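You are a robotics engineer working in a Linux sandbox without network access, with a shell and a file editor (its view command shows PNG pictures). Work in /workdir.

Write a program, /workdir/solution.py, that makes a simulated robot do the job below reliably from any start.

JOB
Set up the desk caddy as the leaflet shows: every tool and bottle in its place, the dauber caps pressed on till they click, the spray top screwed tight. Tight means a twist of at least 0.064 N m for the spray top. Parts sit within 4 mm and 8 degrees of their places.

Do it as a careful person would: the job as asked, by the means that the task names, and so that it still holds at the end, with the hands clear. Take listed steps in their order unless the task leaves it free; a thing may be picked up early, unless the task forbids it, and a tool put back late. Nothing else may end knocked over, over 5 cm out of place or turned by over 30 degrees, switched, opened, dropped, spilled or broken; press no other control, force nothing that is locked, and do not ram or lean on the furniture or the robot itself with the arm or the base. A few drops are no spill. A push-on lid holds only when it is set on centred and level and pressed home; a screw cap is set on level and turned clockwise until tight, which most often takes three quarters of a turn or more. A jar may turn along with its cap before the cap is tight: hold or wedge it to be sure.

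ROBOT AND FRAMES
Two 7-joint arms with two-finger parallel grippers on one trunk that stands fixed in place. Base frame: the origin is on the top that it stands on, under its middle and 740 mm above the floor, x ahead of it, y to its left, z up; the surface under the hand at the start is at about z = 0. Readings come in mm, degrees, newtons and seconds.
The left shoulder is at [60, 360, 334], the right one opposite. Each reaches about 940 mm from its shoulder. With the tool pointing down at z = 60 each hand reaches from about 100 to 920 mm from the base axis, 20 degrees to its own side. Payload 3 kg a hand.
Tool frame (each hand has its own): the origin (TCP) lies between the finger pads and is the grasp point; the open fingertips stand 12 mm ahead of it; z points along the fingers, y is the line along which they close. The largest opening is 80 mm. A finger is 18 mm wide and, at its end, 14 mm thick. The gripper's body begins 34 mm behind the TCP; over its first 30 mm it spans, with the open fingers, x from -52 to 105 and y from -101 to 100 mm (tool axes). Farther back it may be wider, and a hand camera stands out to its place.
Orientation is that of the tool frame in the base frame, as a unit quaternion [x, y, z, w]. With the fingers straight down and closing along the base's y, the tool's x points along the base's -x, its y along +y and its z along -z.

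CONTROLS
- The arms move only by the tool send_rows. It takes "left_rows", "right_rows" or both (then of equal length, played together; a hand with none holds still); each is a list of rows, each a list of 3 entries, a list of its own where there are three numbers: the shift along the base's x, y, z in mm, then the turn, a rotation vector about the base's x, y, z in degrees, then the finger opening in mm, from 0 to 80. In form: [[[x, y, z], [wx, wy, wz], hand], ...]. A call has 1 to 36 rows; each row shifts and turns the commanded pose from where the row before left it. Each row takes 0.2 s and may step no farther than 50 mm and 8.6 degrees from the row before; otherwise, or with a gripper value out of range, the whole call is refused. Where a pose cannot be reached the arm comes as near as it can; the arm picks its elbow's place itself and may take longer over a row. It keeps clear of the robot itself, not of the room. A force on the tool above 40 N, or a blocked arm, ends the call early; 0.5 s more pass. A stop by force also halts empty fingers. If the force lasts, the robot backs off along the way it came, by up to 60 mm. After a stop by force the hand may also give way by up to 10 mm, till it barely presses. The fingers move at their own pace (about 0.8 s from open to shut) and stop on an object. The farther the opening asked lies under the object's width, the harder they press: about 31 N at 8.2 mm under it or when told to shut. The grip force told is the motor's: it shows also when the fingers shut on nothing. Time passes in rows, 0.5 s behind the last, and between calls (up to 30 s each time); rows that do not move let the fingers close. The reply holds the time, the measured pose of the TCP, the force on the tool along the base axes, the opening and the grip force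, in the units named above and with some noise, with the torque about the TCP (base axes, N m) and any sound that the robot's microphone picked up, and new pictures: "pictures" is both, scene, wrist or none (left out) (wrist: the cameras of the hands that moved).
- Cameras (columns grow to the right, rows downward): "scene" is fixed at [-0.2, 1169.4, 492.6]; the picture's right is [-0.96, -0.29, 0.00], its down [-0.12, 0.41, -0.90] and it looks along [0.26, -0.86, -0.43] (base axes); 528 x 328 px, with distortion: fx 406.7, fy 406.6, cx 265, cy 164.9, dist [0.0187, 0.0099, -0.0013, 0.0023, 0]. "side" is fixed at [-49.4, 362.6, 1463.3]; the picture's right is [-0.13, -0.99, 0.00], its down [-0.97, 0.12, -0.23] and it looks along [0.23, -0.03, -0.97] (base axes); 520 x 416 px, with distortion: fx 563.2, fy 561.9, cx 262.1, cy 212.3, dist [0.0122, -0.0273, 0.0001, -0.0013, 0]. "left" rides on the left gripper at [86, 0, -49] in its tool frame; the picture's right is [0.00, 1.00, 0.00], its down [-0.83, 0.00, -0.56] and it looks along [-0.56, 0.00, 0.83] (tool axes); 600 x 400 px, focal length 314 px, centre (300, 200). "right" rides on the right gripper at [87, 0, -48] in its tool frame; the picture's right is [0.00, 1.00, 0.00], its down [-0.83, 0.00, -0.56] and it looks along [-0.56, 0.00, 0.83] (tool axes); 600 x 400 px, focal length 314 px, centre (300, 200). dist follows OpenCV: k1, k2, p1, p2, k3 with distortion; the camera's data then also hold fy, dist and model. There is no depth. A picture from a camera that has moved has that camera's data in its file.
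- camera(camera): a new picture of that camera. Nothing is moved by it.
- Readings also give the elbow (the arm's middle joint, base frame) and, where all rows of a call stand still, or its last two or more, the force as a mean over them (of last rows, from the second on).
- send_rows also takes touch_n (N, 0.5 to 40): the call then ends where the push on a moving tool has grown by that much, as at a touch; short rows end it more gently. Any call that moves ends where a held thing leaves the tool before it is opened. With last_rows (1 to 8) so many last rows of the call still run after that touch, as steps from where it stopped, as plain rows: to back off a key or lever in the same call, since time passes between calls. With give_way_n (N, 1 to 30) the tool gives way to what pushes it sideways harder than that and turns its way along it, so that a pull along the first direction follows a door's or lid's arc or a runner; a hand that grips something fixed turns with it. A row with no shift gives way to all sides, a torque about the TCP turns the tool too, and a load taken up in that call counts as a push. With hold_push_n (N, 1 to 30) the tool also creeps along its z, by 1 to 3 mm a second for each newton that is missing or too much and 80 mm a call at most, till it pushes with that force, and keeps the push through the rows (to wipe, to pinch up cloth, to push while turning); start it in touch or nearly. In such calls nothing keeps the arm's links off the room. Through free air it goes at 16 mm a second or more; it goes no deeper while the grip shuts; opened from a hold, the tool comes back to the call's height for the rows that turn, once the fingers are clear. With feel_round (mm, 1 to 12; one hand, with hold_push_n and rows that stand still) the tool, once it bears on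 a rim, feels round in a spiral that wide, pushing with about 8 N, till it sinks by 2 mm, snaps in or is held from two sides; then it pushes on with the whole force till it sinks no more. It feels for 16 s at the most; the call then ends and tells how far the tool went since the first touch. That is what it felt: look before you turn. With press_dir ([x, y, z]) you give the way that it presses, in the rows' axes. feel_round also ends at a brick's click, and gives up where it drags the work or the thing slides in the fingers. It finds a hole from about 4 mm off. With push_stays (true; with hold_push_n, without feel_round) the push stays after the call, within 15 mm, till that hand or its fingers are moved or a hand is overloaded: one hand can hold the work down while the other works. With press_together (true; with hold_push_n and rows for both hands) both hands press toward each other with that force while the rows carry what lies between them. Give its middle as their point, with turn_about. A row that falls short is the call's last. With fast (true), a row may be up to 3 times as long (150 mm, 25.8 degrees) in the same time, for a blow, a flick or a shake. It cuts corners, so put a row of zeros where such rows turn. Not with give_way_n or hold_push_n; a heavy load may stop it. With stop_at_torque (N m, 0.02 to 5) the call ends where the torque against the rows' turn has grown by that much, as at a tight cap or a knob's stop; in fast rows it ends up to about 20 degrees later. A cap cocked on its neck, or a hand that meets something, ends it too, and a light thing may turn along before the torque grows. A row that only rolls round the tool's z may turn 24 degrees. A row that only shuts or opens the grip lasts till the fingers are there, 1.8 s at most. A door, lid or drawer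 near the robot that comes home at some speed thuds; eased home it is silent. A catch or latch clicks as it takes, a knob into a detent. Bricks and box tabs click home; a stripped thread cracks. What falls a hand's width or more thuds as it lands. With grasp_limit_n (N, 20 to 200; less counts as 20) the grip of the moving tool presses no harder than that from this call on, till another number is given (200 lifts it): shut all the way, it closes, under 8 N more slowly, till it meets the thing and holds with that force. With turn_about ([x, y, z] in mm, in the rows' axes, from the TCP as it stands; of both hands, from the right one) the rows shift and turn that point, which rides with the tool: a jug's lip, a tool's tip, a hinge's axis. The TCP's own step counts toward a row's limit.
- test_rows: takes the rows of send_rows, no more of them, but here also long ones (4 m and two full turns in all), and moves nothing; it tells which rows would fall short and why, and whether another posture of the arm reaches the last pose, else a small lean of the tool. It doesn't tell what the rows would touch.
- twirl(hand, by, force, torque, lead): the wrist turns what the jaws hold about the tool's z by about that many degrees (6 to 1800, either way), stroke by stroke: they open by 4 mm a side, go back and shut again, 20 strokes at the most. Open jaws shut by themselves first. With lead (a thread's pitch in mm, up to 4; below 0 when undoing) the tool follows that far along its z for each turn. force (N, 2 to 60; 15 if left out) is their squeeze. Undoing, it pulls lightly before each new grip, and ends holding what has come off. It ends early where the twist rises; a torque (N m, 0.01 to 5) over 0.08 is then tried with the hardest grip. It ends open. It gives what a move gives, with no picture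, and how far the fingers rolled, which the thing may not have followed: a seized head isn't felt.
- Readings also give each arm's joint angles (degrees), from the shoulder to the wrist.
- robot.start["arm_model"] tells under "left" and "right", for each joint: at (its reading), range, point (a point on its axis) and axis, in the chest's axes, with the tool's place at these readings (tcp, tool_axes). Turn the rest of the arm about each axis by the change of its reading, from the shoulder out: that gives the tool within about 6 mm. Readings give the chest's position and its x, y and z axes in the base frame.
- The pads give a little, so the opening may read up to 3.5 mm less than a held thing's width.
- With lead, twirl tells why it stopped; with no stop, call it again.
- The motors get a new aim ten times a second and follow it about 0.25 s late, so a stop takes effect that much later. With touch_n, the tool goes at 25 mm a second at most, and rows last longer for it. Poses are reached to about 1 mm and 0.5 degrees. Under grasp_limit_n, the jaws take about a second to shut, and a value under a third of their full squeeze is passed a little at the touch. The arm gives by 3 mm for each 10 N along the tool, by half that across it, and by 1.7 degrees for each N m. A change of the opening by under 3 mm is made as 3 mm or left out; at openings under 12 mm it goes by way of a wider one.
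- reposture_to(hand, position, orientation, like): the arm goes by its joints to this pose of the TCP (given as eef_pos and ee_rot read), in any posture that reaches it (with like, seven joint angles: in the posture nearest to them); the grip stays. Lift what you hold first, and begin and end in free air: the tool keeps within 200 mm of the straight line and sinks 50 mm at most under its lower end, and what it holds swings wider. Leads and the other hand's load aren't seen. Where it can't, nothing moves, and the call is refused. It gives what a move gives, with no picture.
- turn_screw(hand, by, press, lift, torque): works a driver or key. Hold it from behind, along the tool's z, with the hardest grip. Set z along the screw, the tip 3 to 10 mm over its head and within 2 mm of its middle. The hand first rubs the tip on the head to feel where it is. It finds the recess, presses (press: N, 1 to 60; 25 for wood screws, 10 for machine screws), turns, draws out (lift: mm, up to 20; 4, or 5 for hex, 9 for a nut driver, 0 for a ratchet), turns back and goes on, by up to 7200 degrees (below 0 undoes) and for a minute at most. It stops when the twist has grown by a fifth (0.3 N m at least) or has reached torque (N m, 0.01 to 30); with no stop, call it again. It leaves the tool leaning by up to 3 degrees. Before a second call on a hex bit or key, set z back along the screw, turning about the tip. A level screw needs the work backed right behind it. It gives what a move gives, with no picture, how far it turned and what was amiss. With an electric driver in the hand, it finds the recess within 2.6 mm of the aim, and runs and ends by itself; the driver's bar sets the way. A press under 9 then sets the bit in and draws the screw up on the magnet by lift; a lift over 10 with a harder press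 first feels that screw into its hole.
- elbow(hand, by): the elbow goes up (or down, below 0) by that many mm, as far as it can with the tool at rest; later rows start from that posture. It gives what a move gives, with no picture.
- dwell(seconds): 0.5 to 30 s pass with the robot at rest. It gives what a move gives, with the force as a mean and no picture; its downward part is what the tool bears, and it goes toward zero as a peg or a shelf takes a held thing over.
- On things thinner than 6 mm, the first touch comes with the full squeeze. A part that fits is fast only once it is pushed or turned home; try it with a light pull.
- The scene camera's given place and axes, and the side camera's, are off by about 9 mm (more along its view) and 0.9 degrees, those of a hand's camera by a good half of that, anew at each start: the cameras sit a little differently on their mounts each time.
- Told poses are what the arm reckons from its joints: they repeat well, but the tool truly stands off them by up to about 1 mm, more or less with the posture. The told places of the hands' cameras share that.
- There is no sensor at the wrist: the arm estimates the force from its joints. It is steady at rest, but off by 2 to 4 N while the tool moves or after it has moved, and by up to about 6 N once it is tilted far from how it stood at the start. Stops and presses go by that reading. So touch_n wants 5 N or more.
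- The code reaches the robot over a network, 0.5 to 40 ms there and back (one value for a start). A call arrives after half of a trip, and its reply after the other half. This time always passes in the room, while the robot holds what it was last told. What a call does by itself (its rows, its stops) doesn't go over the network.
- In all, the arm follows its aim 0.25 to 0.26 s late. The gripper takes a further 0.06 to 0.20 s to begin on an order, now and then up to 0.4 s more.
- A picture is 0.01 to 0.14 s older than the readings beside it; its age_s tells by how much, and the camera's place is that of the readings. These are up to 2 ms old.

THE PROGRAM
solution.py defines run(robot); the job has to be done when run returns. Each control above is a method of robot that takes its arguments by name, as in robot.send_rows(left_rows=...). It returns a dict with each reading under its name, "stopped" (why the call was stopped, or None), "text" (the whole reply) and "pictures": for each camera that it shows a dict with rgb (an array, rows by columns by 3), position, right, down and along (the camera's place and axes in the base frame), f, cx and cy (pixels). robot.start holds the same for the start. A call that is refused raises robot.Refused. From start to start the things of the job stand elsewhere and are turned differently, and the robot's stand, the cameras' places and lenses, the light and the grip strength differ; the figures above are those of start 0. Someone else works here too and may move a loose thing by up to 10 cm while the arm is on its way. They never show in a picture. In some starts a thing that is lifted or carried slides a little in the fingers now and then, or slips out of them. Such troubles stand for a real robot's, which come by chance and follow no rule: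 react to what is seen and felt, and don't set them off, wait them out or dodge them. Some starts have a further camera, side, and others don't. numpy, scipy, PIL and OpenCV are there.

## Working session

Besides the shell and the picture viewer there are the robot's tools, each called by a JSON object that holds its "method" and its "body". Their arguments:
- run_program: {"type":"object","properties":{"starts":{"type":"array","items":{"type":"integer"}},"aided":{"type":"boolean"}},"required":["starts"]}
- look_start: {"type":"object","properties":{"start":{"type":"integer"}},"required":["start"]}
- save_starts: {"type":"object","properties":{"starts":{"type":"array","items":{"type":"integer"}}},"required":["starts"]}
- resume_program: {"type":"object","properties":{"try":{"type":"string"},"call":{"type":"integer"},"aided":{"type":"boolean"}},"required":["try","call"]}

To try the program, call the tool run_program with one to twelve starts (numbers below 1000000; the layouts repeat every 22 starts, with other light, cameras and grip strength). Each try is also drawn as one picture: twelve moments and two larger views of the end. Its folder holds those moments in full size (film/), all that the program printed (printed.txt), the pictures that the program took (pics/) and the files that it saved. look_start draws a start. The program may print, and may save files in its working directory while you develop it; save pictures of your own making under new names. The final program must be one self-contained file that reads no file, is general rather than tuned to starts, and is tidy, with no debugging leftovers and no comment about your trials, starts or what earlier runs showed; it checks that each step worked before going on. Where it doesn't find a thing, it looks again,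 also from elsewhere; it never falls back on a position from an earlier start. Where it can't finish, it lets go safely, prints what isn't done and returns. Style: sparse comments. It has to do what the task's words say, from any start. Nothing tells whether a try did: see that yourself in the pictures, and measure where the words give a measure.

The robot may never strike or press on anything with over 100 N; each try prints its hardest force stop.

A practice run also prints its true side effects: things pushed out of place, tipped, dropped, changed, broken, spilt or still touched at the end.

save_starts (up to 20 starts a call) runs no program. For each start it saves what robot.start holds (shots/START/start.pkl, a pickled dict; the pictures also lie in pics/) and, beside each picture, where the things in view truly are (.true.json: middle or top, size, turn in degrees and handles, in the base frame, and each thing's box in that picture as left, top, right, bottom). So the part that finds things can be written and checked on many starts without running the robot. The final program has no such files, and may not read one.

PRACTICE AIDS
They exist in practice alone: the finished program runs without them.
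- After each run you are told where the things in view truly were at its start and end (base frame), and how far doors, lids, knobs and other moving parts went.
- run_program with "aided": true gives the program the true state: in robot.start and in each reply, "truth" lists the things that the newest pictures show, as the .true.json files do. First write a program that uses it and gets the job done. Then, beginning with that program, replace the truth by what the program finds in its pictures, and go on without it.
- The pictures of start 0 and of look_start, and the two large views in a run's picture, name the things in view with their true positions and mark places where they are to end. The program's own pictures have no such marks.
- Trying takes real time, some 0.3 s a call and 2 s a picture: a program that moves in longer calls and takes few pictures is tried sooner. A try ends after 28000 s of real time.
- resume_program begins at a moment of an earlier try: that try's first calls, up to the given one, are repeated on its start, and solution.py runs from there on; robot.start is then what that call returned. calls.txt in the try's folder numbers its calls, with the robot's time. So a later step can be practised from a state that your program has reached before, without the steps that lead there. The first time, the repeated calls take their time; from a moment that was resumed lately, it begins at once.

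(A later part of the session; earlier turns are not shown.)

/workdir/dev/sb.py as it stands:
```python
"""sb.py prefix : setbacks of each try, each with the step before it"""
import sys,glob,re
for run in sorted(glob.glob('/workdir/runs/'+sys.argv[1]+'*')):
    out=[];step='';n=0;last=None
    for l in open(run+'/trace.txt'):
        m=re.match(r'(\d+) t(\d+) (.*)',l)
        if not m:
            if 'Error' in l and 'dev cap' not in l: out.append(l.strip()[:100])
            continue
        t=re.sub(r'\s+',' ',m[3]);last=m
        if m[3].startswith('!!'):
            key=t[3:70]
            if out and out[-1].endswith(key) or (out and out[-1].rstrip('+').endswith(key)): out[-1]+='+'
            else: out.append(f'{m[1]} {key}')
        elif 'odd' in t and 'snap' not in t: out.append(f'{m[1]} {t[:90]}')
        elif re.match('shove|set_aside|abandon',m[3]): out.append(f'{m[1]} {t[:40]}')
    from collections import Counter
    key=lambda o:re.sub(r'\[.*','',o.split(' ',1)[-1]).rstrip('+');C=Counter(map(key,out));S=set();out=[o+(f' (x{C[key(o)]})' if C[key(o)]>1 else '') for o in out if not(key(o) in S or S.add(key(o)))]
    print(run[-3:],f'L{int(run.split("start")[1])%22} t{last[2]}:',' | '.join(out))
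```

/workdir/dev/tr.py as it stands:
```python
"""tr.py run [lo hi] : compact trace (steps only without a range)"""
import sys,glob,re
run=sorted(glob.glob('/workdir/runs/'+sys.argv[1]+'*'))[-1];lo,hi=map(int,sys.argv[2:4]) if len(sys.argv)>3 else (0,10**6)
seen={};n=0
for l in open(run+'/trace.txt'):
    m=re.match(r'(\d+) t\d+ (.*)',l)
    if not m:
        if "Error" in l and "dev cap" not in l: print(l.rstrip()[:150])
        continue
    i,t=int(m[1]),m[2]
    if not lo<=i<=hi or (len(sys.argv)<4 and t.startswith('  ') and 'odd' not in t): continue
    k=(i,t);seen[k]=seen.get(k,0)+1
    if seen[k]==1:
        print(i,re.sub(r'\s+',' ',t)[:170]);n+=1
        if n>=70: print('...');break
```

{"method": "run_program", "body": {"starts": [396,397,399,400,401,402,403,406,410,412,416,417], "aided": true}}

```text
start 396: the program ran to its end; ended at 2071 s after 1212 calls; force stops 0; side effects: none; picture: runs/044_start396/film.png
truly, at the start (base frame, mm): desk caddy middle [320.0, 344.0, 15.0], turned -91.0 degrees; spotted cup middle [456.0, 462.0, 39.0], turned -85.0 degrees; dome brush middle [184.0, 210.0, 28.0], turned -17.0 degrees; caddy divider middle [444.0, 296.0, 44.0], turned -86.0 degrees; pocket ruler middle [256.0, 636.0, 16.0], turned 176.0 degrees; paper creaser middle [345.0, 639.0, 17.0], turned 176.0 degrees; black dauber middle [443.0, -27.0, 39.0], turned 28.0 degrees; teal dauber middle [500.0, 126.0, 39.0], turned -143.0 degrees; pink dauber middle [519.0, 32.0, 39.0], turned -134.0 degrees; spritz bottle middle [530.0, -115.0, 40.0], turned -2.0 degrees; mini mister middle [437.0, 168.0, 41.0], turned -65.0 degrees; stamp scrubber middle [340.0, 137.0, 31.0], turned 5.0 degrees; mop brush middle [211.0, 632.0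, 20.0], turned 176.0 degrees; glue pen middle [302.0, 646.0, 20.0], turned 176.0 degrees; detail brush middle [389.0, 629.0, 19.0], turned 176.0 degrees; dauber cap middle [159.0, 444.0, 10.0], turned 11.0 degrees
truly, at the end (base frame, mm): desk caddy middle [320.0, 348.0, 15.0], turned -92.0 degrees; spotted cup middle [359.0, 451.0, 45.0], turned -91.0 degrees; dome brush middle [281.0, 458.0, 34.0], turned 147.0 degrees; caddy divider middle [321.0, 368.0, 46.0], turned 178.0 degrees; pocket ruler middle [261.0, 401.0, 81.0], turned -92.0 degrees; paper creaser middle [298.0, 400.0, 71.0], turned -92.0 degrees; black dauber middle [362.0, 331.0, 45.0], turned 86.0 degrees; teal dauber middle [360.0, 281.0, 45.0], turned -54.0 degrees; pink dauber middle [360.0, 230.0, 45.0], turned -133.0 degrees; spritz bottle middle [279.0, 333.0, 46.0], turned -92.0 degrees; mini mister middle [278.0, 283.0, 47.0], turned -52.0 degrees; stamp scrubber middle [276.0, 233.0, 37.0], turned 35.0 degrees; mop brush middle [373.0, 430.0, 94.0], turned 71.0 degrees; glue pen middle [346.0, 431.0, 73.0], turned 91.0 degrees; detail brush middle [359.0, 453.0, 85.0], turned 145.0 degrees; dauber cap middle [360.0, 281.0, 80.0], turned -134.0 degrees
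1212 The caddy is set up.

start 397: the program ran to its end; ended at 1763 s after 1032 calls; force stops 0; side effects: none; picture: runs/044_start397/film.png
truly, at the start (base frame, mm): desk caddy middle [305.0, 309.0, 15.0], turned -91.0 degrees; spotted cup middle [456.0, 420.0, 39.0], turned -149.0 degrees; dome brush middle [135.0, 230.0, 28.0], turned 2.0 degrees; caddy divider middle [489.0, 257.0, 44.0], turned -82.0 degrees; pocket ruler middle [227.0, 643.0, 16.0], turned 176.0 degrees; paper creaser middle [315.0, 647.0, 17.0], turned 176.0 degrees; black dauber middle [384.0, -54.0, 39.0], turned 49.0 degrees; teal dauber middle [491.0, 104.0, 39.0], turned 56.0 degrees; pink dauber middle [494.0, 45.0, 39.0], turned 171.0 degrees; spritz bottle middle [138.0, 70.0, 40.0], turned 7.0 degrees; mini mister middle [126.0, 131.0, 41.0], turned 119.0 degrees; stamp scrubber middle [530.0, -35.0, 31.0], turned -82.0 degrees; mop brush middle [182.0, 638.0, 20.0], turned 176.0 degrees; glue pen middle [273.0, 654.0, 20.0], turned 176.0 degrees; detail brush middle [360.0, 637.0, 19.0], turned 176.0 degrees; dauber cap middle [182.0, 311.0, 10.0], turned 16.0 degrees
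truly, at the end (base frame, mm): desk caddy middle [306.0, 311.0, 15.0], turned -91.0 degrees; spotted cup middle [344.0, 415.0, 45.0], turned -91.0 degrees; dome brush middle [266.0, 420.0, 34.0], turned 166.0 degrees; caddy divider middle [307.0, 330.0, 46.0], turned 179.0 degrees; pocket ruler middle [247.0, 364.0, 81.0], turned -91.0 degrees; paper creaser middle [283.0, 363.0, 71.0], turned -91.0 degrees; black dauber middle [347.0, 295.0, 45.0], turned -111.0 degrees; teal dauber middle [346.0, 243.0, 45.0], turned 128.0 degrees; pink dauber middle [345.0, 194.0, 45.0], turned -174.0 degrees; spritz bottle middle [266.0, 295.0, 46.0], turned 41.0 degrees; mini mister middle [264.0, 245.0, 47.0], turned 132.0 degrees; stamp scrubber middle [264.0, 196.0, 37.0], turned 37.0 degrees; mop brush middle [357.0, 394.0, 94.0], turned 41.0 degrees; glue pen middle [332.0, 395.0, 73.0], turned 90.0 degrees; detail brush middle [344.0, 418.0, 85.0], turned 127.0 degrees; dauber cap middle [347.0, 295.0, 80.0], turned -90.0 degrees
1032 The caddy is set up.

start 399: the program ran to its end; ended at 1516 s after 917 calls; force stops 0; side effects: none; picture: runs/044_start399/film.png
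truly, at the start (base frame, mm): desk caddy middle [323.0, 143.0, 15.0], turned -95.0 degrees; spotted cup middle [598.0, 391.0, 39.0], turned 138.0 degrees; dome brush middle [304.0, -95.0, 28.0], turned 55.0 degrees; caddy divider middle [470.0, 21.0, 44.0], turned -97.0 degrees; pocket ruler middle [366.0, 443.0, 16.0], turned 165.0 degrees; paper creaser middle [454.0, 430.0, 17.0], turned 165.0 degrees; black dauber middle [487.0, -235.0, 39.0], turned 23.0 degrees; teal dauber middle [184.0, -18.0, 39.0], turned 93.0 degrees; pink dauber middle [448.0, -144.0, 39.0], turned 163.0 degrees; spritz bottle middle [68.0, -160.0, 40.0], turned 94.0 degrees; mini mister middle [215.0, -125.0, 41.0], turned 42.0 degrees; stamp scrubber middle [253.0, -212.0, 31.0], turned 161.0 degrees; mop brush middle [321.0, 447.0, 20.0], turned 165.0 degrees; glue pen middle [413.0, 445.0, 20.0], turned 165.0 degrees; detail brush middle [495.0, 412.0, 19.0], turned 165.0 degrees; dauber cap middle [157.0, 168.0, 10.0], turned 170.0 degrees
truly, at the end (base frame, mm): desk caddy middle [325.0, 144.0, 15.0], turned -95.0 degrees; spotted cup middle [370.0, 244.0, 45.0], turned -95.0 degrees; dome brush middle [291.0, 256.0, 34.0], turned 35.0 degrees; caddy divider middle [326.0, 164.0, 46.0], turned 175.0 degrees; pocket ruler middle [269.0, 201.0, 81.0], turned -94.0 degrees; paper creaser middle [305.0, 198.0, 71.0], turned -95.0 degrees; black dauber middle [366.0, 125.0, 45.0], turned 109.0 degrees; teal dauber middle [361.0, 75.0, 45.0], turned 91.0 degrees; pink dauber middle [356.0, 24.0, 45.0], turned 158.0 degrees; spritz bottle middle [283.0, 133.0, 46.0], turned 179.0 degrees; mini mister middle [278.0, 82.0, 47.0], turned 52.0 degrees; stamp scrubber middle [274.0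, 32.0, 37.0], turned -83.0 degrees; mop brush middle [380.0, 221.0, 94.0], turned 40.0 degrees; glue pen middle [356.0, 225.0, 73.0], turned 85.0 degrees; detail brush middle [371.0, 247.0, 85.0], turned 124.0 degrees; dauber cap middle [366.0, 125.0, 80.0], turned 153.0 degrees
917 The caddy is set up.

start 400: the program ran to its end; ended at 1602 s after 1004 calls; force stops 1, the hardest at 40 N; side effects: none; picture: runs/044_start400/film.png
truly, at the start (base frame, mm): desk caddy middle [316.0, 223.0, 15.0], turned -90.0 degrees; spotted cup middle [463.0, 13.0, 39.0], turned -94.0 degrees; dome brush middle [189.0, 138.0, 28.0], turned 103.0 degrees; caddy divider middle [479.0, 223.0, 44.0], turned -87.0 degrees; pocket ruler middle [222.0, 528.0, 16.0], turned 147.0 degrees; paper creaser middle [301.0, 489.0, 17.0], turned 147.0 degrees; black dauber middle [100.0, -56.0, 39.0], turned 172.0 degrees; teal dauber middle [182.0, 291.0, 39.0], turned -96.0 degrees; pink dauber middle [473.0, -98.0, 39.0], turned -145.0 degrees; spritz bottle middle [312.0, -48.0, 40.0], turned -140.0 degrees; mini mister middle [371.0, -79.0, 41.0], turned -130.0 degrees; stamp scrubber middle [228.0, -126.0, 31.0], turned 159.0 degrees; mop brush middle [180.0, 546.0, 20.0], turned 147.0 degrees; glue pen middle [267.0, 515.0, 20.0], turned 147.0 degrees; detail brush middle [335.0, 458.0, 19.0], turned 147.0 degrees; dauber cap middle [354.0, 22.0, 10.0], turned 134.0 degrees
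truly, at the end (base frame, mm): desk caddy middle [316.0, 224.0, 15.0], turned -90.0 degrees; spotted cup middle [353.0, 328.0, 45.0], turned -90.0 degrees; dome brush middle [273.0, 332.0, 34.0], turned 89.0 degrees; caddy divider middle [317.0, 245.0, 46.0], turned 180.0 degrees; pocket ruler middle [259.0, 276.0, 81.0], turned -90.0 degrees; paper creaser middle [293.0, 276.0, 71.0], turned -90.0 degrees; black dauber middle [359.0, 209.0, 45.0], turned 157.0 degrees; teal dauber middle [359.0, 158.0, 45.0], turned -106.0 degrees; pink dauber middle [358.0, 109.0, 45.0], turned -146.0 degrees; spritz bottle middle [275.0, 208.0, 46.0], turned -72.0 degrees; mini mister middle [275.0, 158.0, 47.0], turned 94.0 degrees; stamp scrubber middle [275.0, 109.0, 37.0], turned -6.0 degrees; mop brush middle [366.0, 308.0, 94.0], turned -155.0 degrees; glue pen middle [340.0, 308.0, 73.0], turned 141.0 degrees; detail brush middle [353.0, 331.0, 85.0], turned 132.0 degrees; dauber cap middle [359.0, 158.0, 80.0], turned 165.0 degrees
1004 The caddy is set up.

start 401: the program ran to its end; ended at 1560 s after 967 calls; force stops 0; side effects: none; picture: runs/044_start401/film.png
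truly, at the start (base frame, mm): desk caddy middle [318.0, 140.0, 15.0], turned -92.0 degrees; spotted cup middle [116.0, 183.0, 39.0], turned -43.0 degrees; dome brush middle [330.0, -67.0, 28.0], turned -20.0 degrees; caddy divider middle [443.0, 90.0, 44.0], turned -92.0 degrees; pocket ruler middle [304.0, 433.0, 16.0], turned 177.0 degrees; paper creaser middle [392.0, 439.0, 17.0], turned 177.0 degrees; black dauber middle [328.0, -181.0, 39.0], turned 2.0 degrees; teal dauber middle [424.0, -80.0, 39.0], turned -75.0 degrees; pink dauber middle [614.0, -106.0, 39.0], turned 57.0 degrees; spritz bottle middle [195.0, 30.0, 40.0], turned 127.0 degrees; mini mister middle [497.0, -153.0, 41.0], turned -14.0 degrees; stamp scrubber middle [164.0, -221.0, 31.0], turned -81.0 degrees; mop brush middle [259.0, 428.0, 20.0], turned 177.0 degrees; glue pen middle [350.0, 445.0, 20.0], turned 177.0 degrees; detail brush middle [437.0, 429.0, 19.0], turned 177.0 degrees; dauber cap middle [363.0, -238.0, 10.0], turned -39.0 degrees
truly, at the end (base frame, mm): desk caddy middle [319.0, 142.0, 15.0], turned -92.0 degrees; spotted cup middle [358.0, 245.0, 45.0], turned -92.0 degrees; dome brush middle [280.0, 252.0, 34.0], turned 172.0 degrees; caddy divider middle [320.0, 162.0, 46.0], turned 178.0 degrees; pocket ruler middle [261.0, 196.0, 81.0], turned -92.0 degrees; paper creaser middle [296.0, 195.0, 71.0], turned -92.0 degrees; black dauber middle [359.0, 123.0, 45.0], turned -97.0 degrees; teal dauber middle [359.0, 74.0, 45.0], turned -76.0 degrees; pink dauber middle [356.0, 25.0, 45.0], turned 130.0 degrees; spritz bottle middle [277.0, 127.0, 46.0], turned -129.0 degrees; mini mister middle [276.0, 78.0, 47.0], turned -17.0 degrees; stamp scrubber middle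 [275.0, 27.0, 37.0], turned 82.0 degrees; mop brush middle [370.0, 223.0, 94.0], turned -111.0 degrees; glue pen middle [345.0, 225.0, 73.0], turned 73.0 degrees; detail brush middle [359.0, 246.0, 85.0], turned 127.0 degrees; dauber cap middle [359.0, 74.0, 80.0], turned -41.0 degrees
967 The caddy is set up.

start 402: the program ran to its end; ended at 1536 s after 883 calls; force stops 0; side effects: none; picture: runs/044_start402/film.png
truly, at the start (base frame, mm): desk caddy middle [308.0, 228.0, 15.0], turned -104.0 degrees; spotted cup middle [482.0, 303.0, 39.0], turned -110.0 degrees; dome brush middle [237.0, -10.0, 28.0], turned -140.0 degrees; caddy divider middle [458.0, 160.0, 44.0], turned -90.0 degrees; pocket ruler middle [378.0, 537.0, 16.0], turned 172.0 degrees; paper creaser middle [467.0, 534.0, 17.0], turned 172.0 degrees; black dauber middle [510.0, 171.0, 39.0], turned 178.0 degrees; teal dauber middle [250.0, -108.0, 39.0], turned 5.0 degrees; pink dauber middle [397.0, -86.0, 39.0], turned 16.0 degrees; spritz bottle middle [554.0, -20.0, 40.0], turned -118.0 degrees; mini mister middle [331.0, -21.0, 41.0], turned -166.0 degrees; stamp scrubber middle [633.0, -75.0, 31.0], turned -97.0 degrees; mop brush middle [333.0, 537.0, 20.0], turned 172.0 degrees; glue pen middle [425.0, 544.0, 20.0], turned 172.0 degrees; detail brush middle [511.0, 520.0, 19.0], turned 172.0 degrees; dauber cap middle [31.0, 133.0, 10.0], turned -87.0 degrees
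truly, at the end (base frame, mm): desk caddy middle [308.0, 229.0, 15.0], turned -104.0 degrees; spotted cup middle [369.0, 321.0, 45.0], turned -102.0 degrees; dome brush middle [293.0, 345.0, 34.0], turned 131.0 degrees; caddy divider middle [313.0, 248.0, 46.0], turned -14.0 degrees; pocket ruler middle [263.0, 294.0, 81.0], turned -104.0 degrees; paper creaser middle [298.0, 285.0, 71.0], turned -104.0 degrees; black dauber middle [345.0, 204.0, 45.0], turned -120.0 degrees; teal dauber middle [333.0, 154.0, 45.0], turned 171.0 degrees; pink dauber middle [322.0, 106.0, 45.0], turned 76.0 degrees; spritz bottle middle [266.0, 222.0, 46.0], turned 169.0 degrees; mini mister middle [254.0, 174.0, 47.0], turned -167.0 degrees; stamp scrubber middle [242.0, 125.0, 37.0], turned -83.0 degrees; mop brush middle [377.0, 299.0, 94.0], turned 66.0 degrees; glue pen middle [352.0, 304.0, 73.0], turned 139.0 degrees; detail brush middle [369.0, 324.0, 85.0], turned 131.0 degrees; dauber cap middle [333.0, 154.0, 80.0], turned -100.0 degrees
883 The caddy is set up.

start 403: the program ran to its end; ended at 1778 s after 1048 calls; force stops 0; side effects: none; picture: runs/044_start403/film.png
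truly, at the start (base frame, mm): desk caddy middle [329.0, 39.0, 15.0], turned -95.0 degrees; spotted cup middle [485.0, 165.0, 39.0], turned -105.0 degrees; dome brush middle [146.0, -172.0, 28.0], turned 178.0 degrees; caddy divider middle [467.0, 21.0, 44.0], turned -87.0 degrees; pocket ruler middle [305.0, 352.0, 16.0], turned 169.0 degrees; paper creaser middle [393.0, 345.0, 17.0], turned 169.0 degrees; black dauber middle [478.0, -377.0, 39.0], turned -170.0 degrees; teal dauber middle [377.0, -177.0, 39.0], turned 176.0 degrees; pink dauber middle [422.0, -333.0, 39.0], turned -7.0 degrees; spritz bottle middle [149.0, -1.0, 40.0], turned 169.0 degrees; mini mister middle [393.0, -267.0, 41.0], turned 113.0 degrees; stamp scrubber middle [439.0, -211.0, 31.0], turned -48.0 degrees; mop brush middle [259.0, 353.0, 20.0], turned 169.0 degrees; glue pen middle [352.0, 357.0, 20.0], turned 169.0 degrees; detail brush middle [436.0, 329.0, 19.0], turned 169.0 degrees; dauber cap middle [153.0, 90.0, 10.0], turned 124.0 degrees
truly, at the end (base frame, mm): desk caddy middle [331.0, 37.0, 15.0], turned -95.0 degrees; spotted cup middle [375.0, 138.0, 45.0], turned -95.0 degrees; dome brush middle [296.0, 149.0, 34.0], turned -156.0 degrees; caddy divider middle [333.0, 57.0, 46.0], turned 175.0 degrees; pocket ruler middle [275.0, 95.0, 81.0], turned -94.0 degrees; paper creaser middle [310.0, 91.0, 71.0], turned -95.0 degrees; black dauber middle [372.0, 18.0, 45.0], turned 94.0 degrees; teal dauber middle [367.0, -32.0, 45.0], turned 171.0 degrees; pink dauber middle [364.0, -83.0, 45.0], turned -13.0 degrees; spritz bottle middle [289.0, 25.0, 46.0], turned -90.0 degrees; mini mister middle [286.0, -26.0, 47.0], turned 110.0 degrees; stamp scrubber middle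 [282.0, -75.0, 37.0], turned 141.0 degrees; mop brush middle [387.0, 116.0, 94.0], turned -3.0 degrees; glue pen middle [361.0, 119.0, 73.0], turned 148.0 degrees; detail brush middle [376.0, 141.0, 85.0], turned 123.0 degrees; dauber cap middle [367.0, -32.0, 80.0], turned 28.0 degrees
1048 The caddy is set up.

start 406: the program ran to its end; ended at 1932 s after 1157 calls; force stops 0; side effects: none; picture: runs/044_start406/film.png
truly, at the start (base frame, mm): desk caddy middle [253.0, 280.0, 15.0], turned -90.0 degrees; spotted cup middle [395.0, 358.0, 39.0], turned -67.0 degrees; dome brush middle [21.0, 97.0, 28.0], turned -47.0 degrees; caddy divider middle [371.0, 220.0, 44.0], turned -88.0 degrees; pocket ruler middle [214.0, 558.0, 16.0], turned -154.0 degrees; paper creaser middle [289.0, 606.0, 17.0], turned -154.0 degrees; black dauber middle [234.0, -87.0, 39.0], turned 2.0 degrees; teal dauber middle [375.0, -45.0, 39.0], turned 100.0 degrees; pink dauber middle [122.0, 228.0, 39.0], turned -27.0 degrees; spritz bottle middle [195.0, -23.0, 40.0], turned -86.0 degrees; mini mister middle [376.0, 10.0, 41.0], turned -153.0 degrees; stamp scrubber middle [134.0, 152.0, 31.0], turned -41.0 degrees; mop brush middle [177.0, 532.0, 20.0], turned -154.0 degrees; glue pen middle [249.0, 591.0, 20.0], turned -154.0 degrees; detail brush middle [333.0, 619.0, 19.0], turned -154.0 degrees; dauber cap middle [278.0, 94.0, 10.0], turned -6.0 degrees
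truly, at the end (base frame, mm): desk caddy middle [254.0, 281.0, 15.0], turned -91.0 degrees; spotted cup middle [292.0, 385.0, 45.0], turned -91.0 degrees; dome brush middle [212.0, 390.0, 34.0], turned -33.0 degrees; caddy divider middle [254.0, 301.0, 46.0], turned 0.0 degrees; pocket ruler middle [195.0, 334.0, 81.0], turned -91.0 degrees; paper creaser middle [230.0, 334.0, 71.0], turned -91.0 degrees; black dauber middle [296.0, 266.0, 45.0], turned -178.0 degrees; teal dauber middle [296.0, 216.0, 45.0], turned 108.0 degrees; pink dauber middle [296.0, 165.0, 45.0], turned -57.0 degrees; spritz bottle middle [213.0, 266.0, 46.0], turned 163.0 degrees; mini mister middle [214.0, 216.0, 47.0], turned -169.0 degrees; stamp scrubber middle [213.0, 165.0, 37.0], turned -72.0 degrees; mop brush middle [305.0, 364.0, 94.0], turned -60.0 degrees; glue pen middle [279.0, 365.0, 73.0], turned 90.0 degrees; detail brush middle [292.0, 389.0, 85.0], turned 125.0 degrees; dauber cap middle [296.0, 216.0, 80.0], turned -9.0 degrees
1157 The caddy is set up.

start 410: the program ran to its end; ended at 1952 s after 1129 calls; force stops 0; side effects: none; picture: runs/044_start410/film.png
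truly, at the start (base frame, mm): desk caddy middle [313.0, 327.0, 15.0], turned -89.0 degrees; spotted cup middle [520.0, 654.0, 39.0], turned -123.0 degrees; dome brush middle [424.0, 39.0, 28.0], turned -85.0 degrees; caddy divider middle [441.0, 180.0, 44.0], turned -99.0 degrees; pocket ruler middle [254.0, 640.0, 16.0], turned 171.0 degrees; paper creaser middle [343.0, 635.0, 17.0], turned 171.0 degrees; black dauber middle [506.0, -19.0, 39.0], turned 178.0 degrees; teal dauber middle [454.0, 388.0, 39.0], turned 74.0 degrees; pink dauber middle [224.0, 23.0, 39.0], turned 102.0 degrees; spritz bottle middle [86.0, 136.0, 40.0], turned -17.0 degrees; mini mister middle [269.0, -43.0, 41.0], turned 163.0 degrees; stamp scrubber middle [180.0, 208.0, 31.0], turned 60.0 degrees; mop brush middle [209.0, 640.0, 20.0], turned 170.0 degrees; glue pen middle [301.0, 646.0, 20.0], turned 171.0 degrees; detail brush middle [386.0, 620.0, 19.0], turned 171.0 degrees; dauber cap middle [214.0, 130.0, 10.0], turned 2.0 degrees
truly, at the end (base frame, mm): desk caddy middle [304.0, 394.0, 15.0], turned -89.0 degrees; spotted cup middle [338.0, 498.0, 45.0], turned -87.0 degrees; dome brush middle [257.0, 501.0, 34.0], turned 21.0 degrees; caddy divider middle [205.0, -755.0, 40.0], turned 110.0 degrees; pocket ruler middle [243.0, 445.0, 81.0], turned -90.0 degrees; paper creaser middle [278.0, 446.0, 71.0], turned -89.0 degrees; black dauber middle [346.0, 379.0, 45.0], turned 123.0 degrees; teal dauber middle [347.0, 329.0, 45.0], turned 86.0 degrees; pink dauber middle [347.0, 280.0, 45.0], turned 103.0 degrees; spritz bottle middle [263.0, 378.0, 46.0], turned 139.0 degrees; mini mister middle [264.0, 328.0, 47.0], turned 13.0 degrees; stamp scrubber middle [265.0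, 278.0, 37.0], turned 16.0 degrees; mop brush middle [351.0, 477.0, 94.0], turned 42.0 degrees; glue pen middle [326.0, 476.0, 73.0], turned 94.0 degrees; detail brush middle [337.0, 501.0, 85.0], turned 98.0 degrees; dauber cap middle [347.0, 280.0, 80.0], turned -57.0 degrees
1129 Not done: divider

start 412: the program ran to its end; ended at 1439 s after 837 calls; force stops 0; side effects: none; picture: runs/044_start412/film.png
truly, at the start (base frame, mm): desk caddy middle [209.0, 118.0, 15.0], turned -173.0 degrees; spotted cup middle [439.0, 200.0, 39.0], turned -57.0 degrees; dome brush middle [453.0, -67.0, 28.0], turned 112.0 degrees; caddy divider middle [440.0, 56.0, 44.0], turned -78.0 degrees; pocket ruler middle [327.0, 431.0, 16.0], turned 166.0 degrees; paper creaser middle [415.0, 419.0, 17.0], turned 166.0 degrees; black dauber middle [549.0, -232.0, 39.0], turned -169.0 degrees; teal dauber middle [164.0, -62.0, 39.0], turned 118.0 degrees; pink dauber middle [180.0, -233.0, 39.0], turned 155.0 degrees; spritz bottle middle [492.0, -157.0, 40.0], turned -2.0 degrees; mini mister middle [326.0, -20.0, 41.0], turned 111.0 degrees; stamp scrubber middle [305.0, -119.0, 31.0], turned 42.0 degrees; mop brush middle [282.0, 435.0, 20.0], turned 166.0 degrees; glue pen middle [374.0, 433.0, 20.0], turned 166.0 degrees; detail brush middle [457.0, 401.0, 19.0], turned 166.0 degrees; dauber cap middle [243.0, -138.0, 10.0], turned -54.0 degrees
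truly, at the end (base frame, mm): desk caddy middle [209.0, 119.0, 15.0], turned -173.0 degrees; spotted cup middle [316.0, 96.0, 45.0], turned -174.0 degrees; dome brush middle [312.0, 176.0, 34.0], turned -75.0 degrees; caddy divider middle [229.0, 122.0, 46.0], turned 97.0 degrees; pocket ruler middle [254.0, 185.0, 81.0], turned -173.0 degrees; paper creaser middle [258.0, 149.0, 71.0], turned -173.0 degrees; black dauber middle [199.0, 76.0, 45.0], turned -72.0 degrees; teal dauber middle [149.0, 70.0, 45.0], turned -100.0 degrees; pink dauber middle [100.0, 63.0, 45.0], turned 105.0 degrees; spritz bottle middle [189.0, 157.0, 46.0], turned 141.0 degrees; mini mister middle [140.0, 151.0, 47.0], turned 86.0 degrees; stamp scrubber middle [89.0, 145.0, 37.0], turned 109.0 degrees; mop brush middle [298.0, 81.0, 94.0], turned -25.0 degrees; glue pen middle [295.0, 107.0, 73.0], turned 108.0 degrees; detail brush middle [319.0, 96.0, 85.0], turned 44.0 degrees; dauber cap middle [149.0, 70.0, 80.0], turned -17.0 degrees
837 The caddy is set up.

start 416: the program ran to its end; ended at 1372 s after 860 calls; force stops 1, the hardest at 40 N; side effects: none; picture: runs/044_start416/film.png
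truly, at the start (base frame, mm): desk caddy middle [333.0, 130.0, 15.0], turned -90.0 degrees; spotted cup middle [558.0, 447.0, 39.0], turned -126.0 degrees; dome brush middle [90.0, -57.0, 28.0], turned 116.0 degrees; caddy divider middle [471.0, 131.0, 44.0], turned -72.0 degrees; pocket ruler middle [314.0, 453.0, 16.0], turned 164.0 degrees; paper creaser middle [402.0, 439.0, 17.0], turned 164.0 degrees; black dauber middle [125.0, -169.0, 39.0], turned 176.0 degrees; teal dauber middle [285.0, -60.0, 39.0], turned 106.0 degrees; pink dauber middle [464.0, -54.0, 39.0], turned 89.0 degrees; spritz bottle middle [399.0, -94.0, 40.0], turned -94.0 degrees; mini mister middle [374.0, -180.0, 41.0], turned 27.0 degrees; stamp scrubber middle [277.0, -229.0, 31.0], turned -88.0 degrees; mop brush middle [269.0, 458.0, 20.0], turned 164.0 degrees; glue pen middle [362.0, 454.0, 20.0], turned 164.0 degrees; detail brush middle [443.0, 419.0, 19.0], turned 164.0 degrees; dauber cap middle [181.0, 50.0, 10.0], turned -161.0 degrees
truly, at the end (base frame, mm): desk caddy middle [335.0, 130.0, 15.0], turned -90.0 degrees; spotted cup middle [372.0, 235.0, 45.0], turned -91.0 degrees; dome brush middle [291.0, 238.0, 34.0], turned -139.0 degrees; caddy divider middle [335.0, 150.0, 46.0], turned 0.0 degrees; pocket ruler middle [275.0, 183.0, 81.0], turned -90.0 degrees; paper creaser middle [311.0, 183.0, 71.0], turned -90.0 degrees; black dauber middle [377.0, 114.0, 45.0], turned 10.0 degrees; teal dauber middle [376.0, 64.0, 45.0], turned 137.0 degrees; pink dauber middle [377.0, 14.0, 45.0], turned 120.0 degrees; spritz bottle middle [295.0, 115.0, 46.0], turned 52.0 degrees; mini mister middle [295.0, 64.0, 47.0], turned 42.0 degrees; stamp scrubber middle [295.0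, 14.0, 37.0], turned -134.0 degrees; mop brush middle [386.0, 214.0, 94.0], turned 42.0 degrees; glue pen middle [359.0, 214.0, 73.0], turned 102.0 degrees; detail brush middle [372.0, 238.0, 85.0], turned 141.0 degrees; dauber cap middle [376.0, 64.0, 80.0], turned -147.0 degrees
860 The caddy is set up.

start 417: the program ran to its end; ended at 1500 s after 892 calls; force stops 0; side effects: none; picture: runs/044_start417/film.png
truly, at the start (base frame, mm): desk caddy middle [301.0, -159.0, 15.0], turned -93.0 degrees; spotted cup middle [454.0, -59.0, 39.0], turned 143.0 degrees; dome brush middle [481.0, -479.0, 28.0], turned 3.0 degrees; caddy divider middle [467.0, -242.0, 44.0], turned -62.0 degrees; pocket ruler middle [194.0, 114.0, 16.0], turned 164.0 degrees; paper creaser middle [281.0, 98.0, 17.0], turned 164.0 degrees; black dauber middle [615.0, -433.0, 39.0], turned 141.0 degrees; teal dauber middle [503.0, -378.0, 39.0], turned -120.0 degrees; pink dauber middle [334.0, -379.0, 39.0], turned -7.0 degrees; spritz bottle middle [398.0, -354.0, 40.0], turned 29.0 degrees; mini mister middle [263.0, -347.0, 41.0], turned 148.0 degrees; stamp scrubber middle [101.0, -490.0, 31.0], turned 75.0 degrees; mop brush middle [149.0, 120.0, 20.0], turned 163.0 degrees; glue pen middle [241.0, 114.0, 20.0], turned 164.0 degrees; detail brush middle [323.0, 78.0, 19.0], turned 164.0 degrees; dauber cap middle [85.0, -223.0, 10.0], turned -76.0 degrees
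truly, at the end (base frame, mm): desk caddy middle [300.0, -160.0, 15.0], turned -93.0 degrees; spotted cup middle [342.0, -58.0, 45.0], turned -94.0 degrees; dome brush middle [263.0, -49.0, 34.0], turned -76.0 degrees; caddy divider middle [301.0, -140.0, 46.0], turned -3.0 degrees; pocket ruler middle [244.0, -105.0, 81.0], turned -93.0 degrees; paper creaser middle [279.0, -106.0, 71.0], turned -93.0 degrees; black dauber middle [342.0, -179.0, 45.0], turned -161.0 degrees; teal dauber middle [339.0, -228.0, 45.0], turned -3.0 degrees; pink dauber middle [336.0, -279.0, 45.0], turned -46.0 degrees; spritz bottle middle [260.0, -173.0, 46.0], turned -130.0 degrees; mini mister middle [257.0, -223.0, 47.0], turned -126.0 degrees; stamp scrubber middle [253.0, -273.0, 37.0], turned 35.0 degrees; mop brush middle [353.0, -80.0, 94.0], turned 75.0 degrees; glue pen middle [328.0, -77.0, 73.0], turned 148.0 degrees; detail brush middle [342.0, -57.0, 85.0], turned 129.0 degrees; dauber cap middle [342.0, -179.0, 80.0], turned -78.0 degrees
892 The caddy is set up.
```

```bash
cd /workdir && export OMP_NUM_THREADS=1 && python dev/sb.py 044 | cut -c1-700; python dev/tr.py 044_start410 50 200 | cut -c1-170 | head -70
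```

```text
396 L0 t2071: 68 set_aside second cap | 80 abandon second cap | 206  odd {'heard': 'thud'} | 206 first cap: it slipped out of the right hand | 217 first cap: it isn't where it was+ | 991 ruler: the right hand finds no way there++ | 1212 The caddy is set up.
397 L1 t1763: 68 set_aside first cap | 68 first cap: the left hand finds no way there | 81 abandon first cap | 224 first cap: it won't go in | 922 ruler: it has shifted in the fingers | 1032 The caddy is set up.
399 L3 t1516: 182 first cap: it won't go in | 350 spray top: it slipped out of the left hand | 833  odd {'the left forearm leant on something, up to 30 N': ''} | 833 ruler: the left hand met something | 917 The caddy is set up.
400 L4 t1602: 65 set_aside third cap | 65 set_aside mister | 91 set_aside spray top | 91 set_aside dome brush | 1004 The caddy is set up.
401 L5 t1560: 66 set_aside spray top | 73 abandon spray top | 922 ruler: it won't go in | 967 The caddy is set up.
402 L6 t1536: 231 third cap: it won't go in | 315 scrubber: it isn't where it was | 883 The caddy is set up.
403 L7 t1778: 264 third cap: it isn't where it was | 306 third cap: it won't go in | 909 ruler: it has shifted in the fingers | 938 ruler: it won't go in+ | 1048 The caddy is set up.
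406 L10 t1932: 317 spray top: it isn't where it was | 709 cup: the cup is nowhere to be seen+ | 1157 The caddy is set up.
410 L14 t1952: 68 set_aside spray top | 79 spray top: it isn't where it was | 90 abandon spray top | 156 divider: the caddy doesn't look as it should | 175 divider: there is nowhere to put it++++++ | 175 abandon divider | 290 first cap: it won't go in | 348 second cap: it won't go in | 1056  odd {'right hand out of reach, approached as far as the arm can': 'row 17 (row 17: the ar | 1057  odd {'right hand out of reach, approached as far as the arm can': 'row 18 (row 18: joint  | 1089 divider: no hand gets at it+ | 1129 Not done: divider
412 L16 t1439: 190 first cap: it isn't where it was | 285 third cap: it won't go in | 837 The caddy is set up.
416 L20 t1372: 413 spray top: the right hand met something | 860 The caddy is set up.
417 L21 t1500: 275  odd {'left hand out of reach, approached as far as the arm can': 'row 7 (row 7: the arm w | 275 third cap: the left hand falls short | 374 scrubber: it isn't where it was | 892 The caddy is set up.
53  travel right [271. 196. 145.] c3.3 q[64, 20, 5, 135, 1, -2, -6]
54  calibrate [[2.5, -2.7, -0.6, -0.1, 0.3, 0.1], [-0.2, -3.9, 7.1, -0.2, -0.2, -0.2]][312.8 326.6 -0. ] y-89.2 t0
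62  travel right [ 204. -754. 381.] c0.0 q[-68, -24, -1, 136, 0, 68, 0]
64  travel left [366. 337. 182.] c0.3 q[-31, -8, 32, 150, 11, 70, 4]
67  travel left [400. 380. 166.] c3.3 q[-2, -10, -5, 156, 11, 50, -156]
68  calibrate [[2.6, -2.5, -0.7, 0.0, 0.2, 0.1], [0.0, -3.8, 7.0, -0.2, -0.3, -0.2]][312.3 326.2 -0. ] y-89.2 t0
68  find rack [301. 640.9 0. ] y170.6 t0 0.61
68  find holder [440.5 179.7 0. ] y-98.6 t0 0.68
68  find cup [512.6 642.6 -0. ] y-122.3 t0 0.64
68  find black dauber [506. -19.8 0. ] y0.0 t0 0.59
68  find teal dauber [453.9 387.1 0. ] y0.0 t0 0.61
68  find pink dauber [223.5 22.1 0. ] y0.0 t0 0.64
68  find spritz bottle [ 85. 135.4 0. ] y-0.0 t0 0.52
68  find mister [268.7 -43.3 0. ] y0.0 t0 0.77
68  find scrubber [179.4 207.8 0. ] y-0.0 t0 0.71
68  find dome brush [423.6 38. 0. ] y-0.0 t0 0.65
68  find first cap [509.4 50.4 0. ] y-0.0 t0 0.78
68  find second cap [458.9 -92.7 0. ] y-0.0 t0 0.78
68  find third cap [213. 129.5 0. ] y-0.0 t0 0.77
68  find spray top [188.1 354.6 15. ] y10.5 t105 0.61
68 set_aside spray top
68 take spray top left s17 b96 y52 c40.6 at [188.1 354.6 15. ] y10.5 t105
77  travel left [202. 337. 45.] c40.6 q[-27, 28, 51, 163, 128, -26, 75]
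78  sight spray top [-3.4 -0.7 0. ] 2.6 0.26
78  find spray top [176.1 346.8 15. ] y-102.4 t105 0.26
78  find spray top [168. 348.6 0. ] y-0.0 t0 0.16
78  find spray top [237.7 360.7 45. ] y-26.7 t105 0.15
78  find spray top None 0.00
78  find spray top [216.1 367. 35. ] y-25.9 t105 0.20
78  find spray top [221.8 336.7 20. ] y0.0 t0 0.10
78  find spray top [221.1 340.8 14. ] y-0.0 t0 0.12
79  test row 1 (row 1: the arm would meet the robot's body; short by 3.0 mm and 0.0 deg
79 !! spray top: it isn't where it was
80 take spray top left s16 b97 y50 c47.3 at [184. 353.7 15. ] y13.1 t105
85  travel left [197. 338. 46.] c47.3 q[-34, 31, 55, 163, 128, -28, 72]
86  sight spray top [-0.5 -0.1 0. ] 0.3 0.30
86  find spray top [171.9 345.5 15. ] y-120.3 t105 0.24
86  find spray top [167.9 347.8 0. ] y-0.0 t0 0.17
86  find spray top [215.7 333.4 45. ] y99.4 t105 0.09
86  find spray top [182. 243.8 30. ] y0.0 t0 0.09
86  find spray top [235.2 334.8 35. ] y-79.2 t105 0.16
86  find spray top [225.8 345.3 20. ] y0.0 t0 0.12
86  find spray top [168.2 226.3 29. ] y-56.3 t105 0.06
86  find spray top [223.1 339.9 14. ] y0.0 t0 0.11
86  find spray top None 0.00
88  feel False left [0.2 0.1 0.5] F[ 1. -0. 1.]
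90  hold [-0. -0. -0.2] [0. 0. 0.] like 0.66 own w 32.4 
90 abandon spray top
90 put_down spray top left [460. 763.6 15. ] y180.0 t105
96 refused reposture_to it found no way there; nothing moved
102  travel left [450. 782. 63.] c0.4 q[-70, 31, 20, 124, 20, 22, -85]
103  hold [0. 0. 0.1] [-0. -0. -0.] like 0.48 own w 32.4 
104  feel True left [0.1 0.6 5.4] F[0. 0. 1.]
106  sight spray top [ 6.2 -1.5 0. ] -10.4 0.49
106 take divider right s68 b0 y0 c3.0 at [440.4 179.7 4. ] y-98.6 t0
111  travel left [204. 754. 380.] c0.0 q[-69, -24, -1, 136, -1, 68, 1]
114  travel right [441. 178. 104.] c0.0 q[16, 48, 45, 100, -42, 51, -2]
115  sight divider [-0.1 -0. 0. ] 0.0 0.65
117  feel False left [ 0.3 -0.1 -0.1] F[-1. 1. 1.]
119  hold [-0.1 0.1 0. ] [0.1 0. 0.4] like 0.68 own w 3.0 
119 insert divider right s68 b-0 y-180 c2.3
124  travel left [-304. 571. 380.] c0.0 q[-142, -24, -7, 136, -3, 68, 3]
126  travel right [311. 346. 121.] c3.0 q[49, 56, 32, 72, -30, 61, 83]
134  travel left [250. 496. 125.] c3.2 q[-132, 38, 51, 152, 20, 77, 27]
143  travel left [427. 449. 217.] c4.9 q[-119, 35, 103, 143, -25, 69, -134]
155  hold [-1.4 -0.4 -0.7] [-0.6 -0.3 0.2] like 0.84 wit2 w 3.0 
155  sight caddy [ 1.3 -2.1 0. ] -0.2 0.05
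156  hold [0.1 0. 0. ] [-0. 0. -0.] like 0.96 own w 3.0 
156  sight caddy [-2.4 1.4 0. ] -0.2 0.07
156 !! divider: the caddy doesn't look as it should
```

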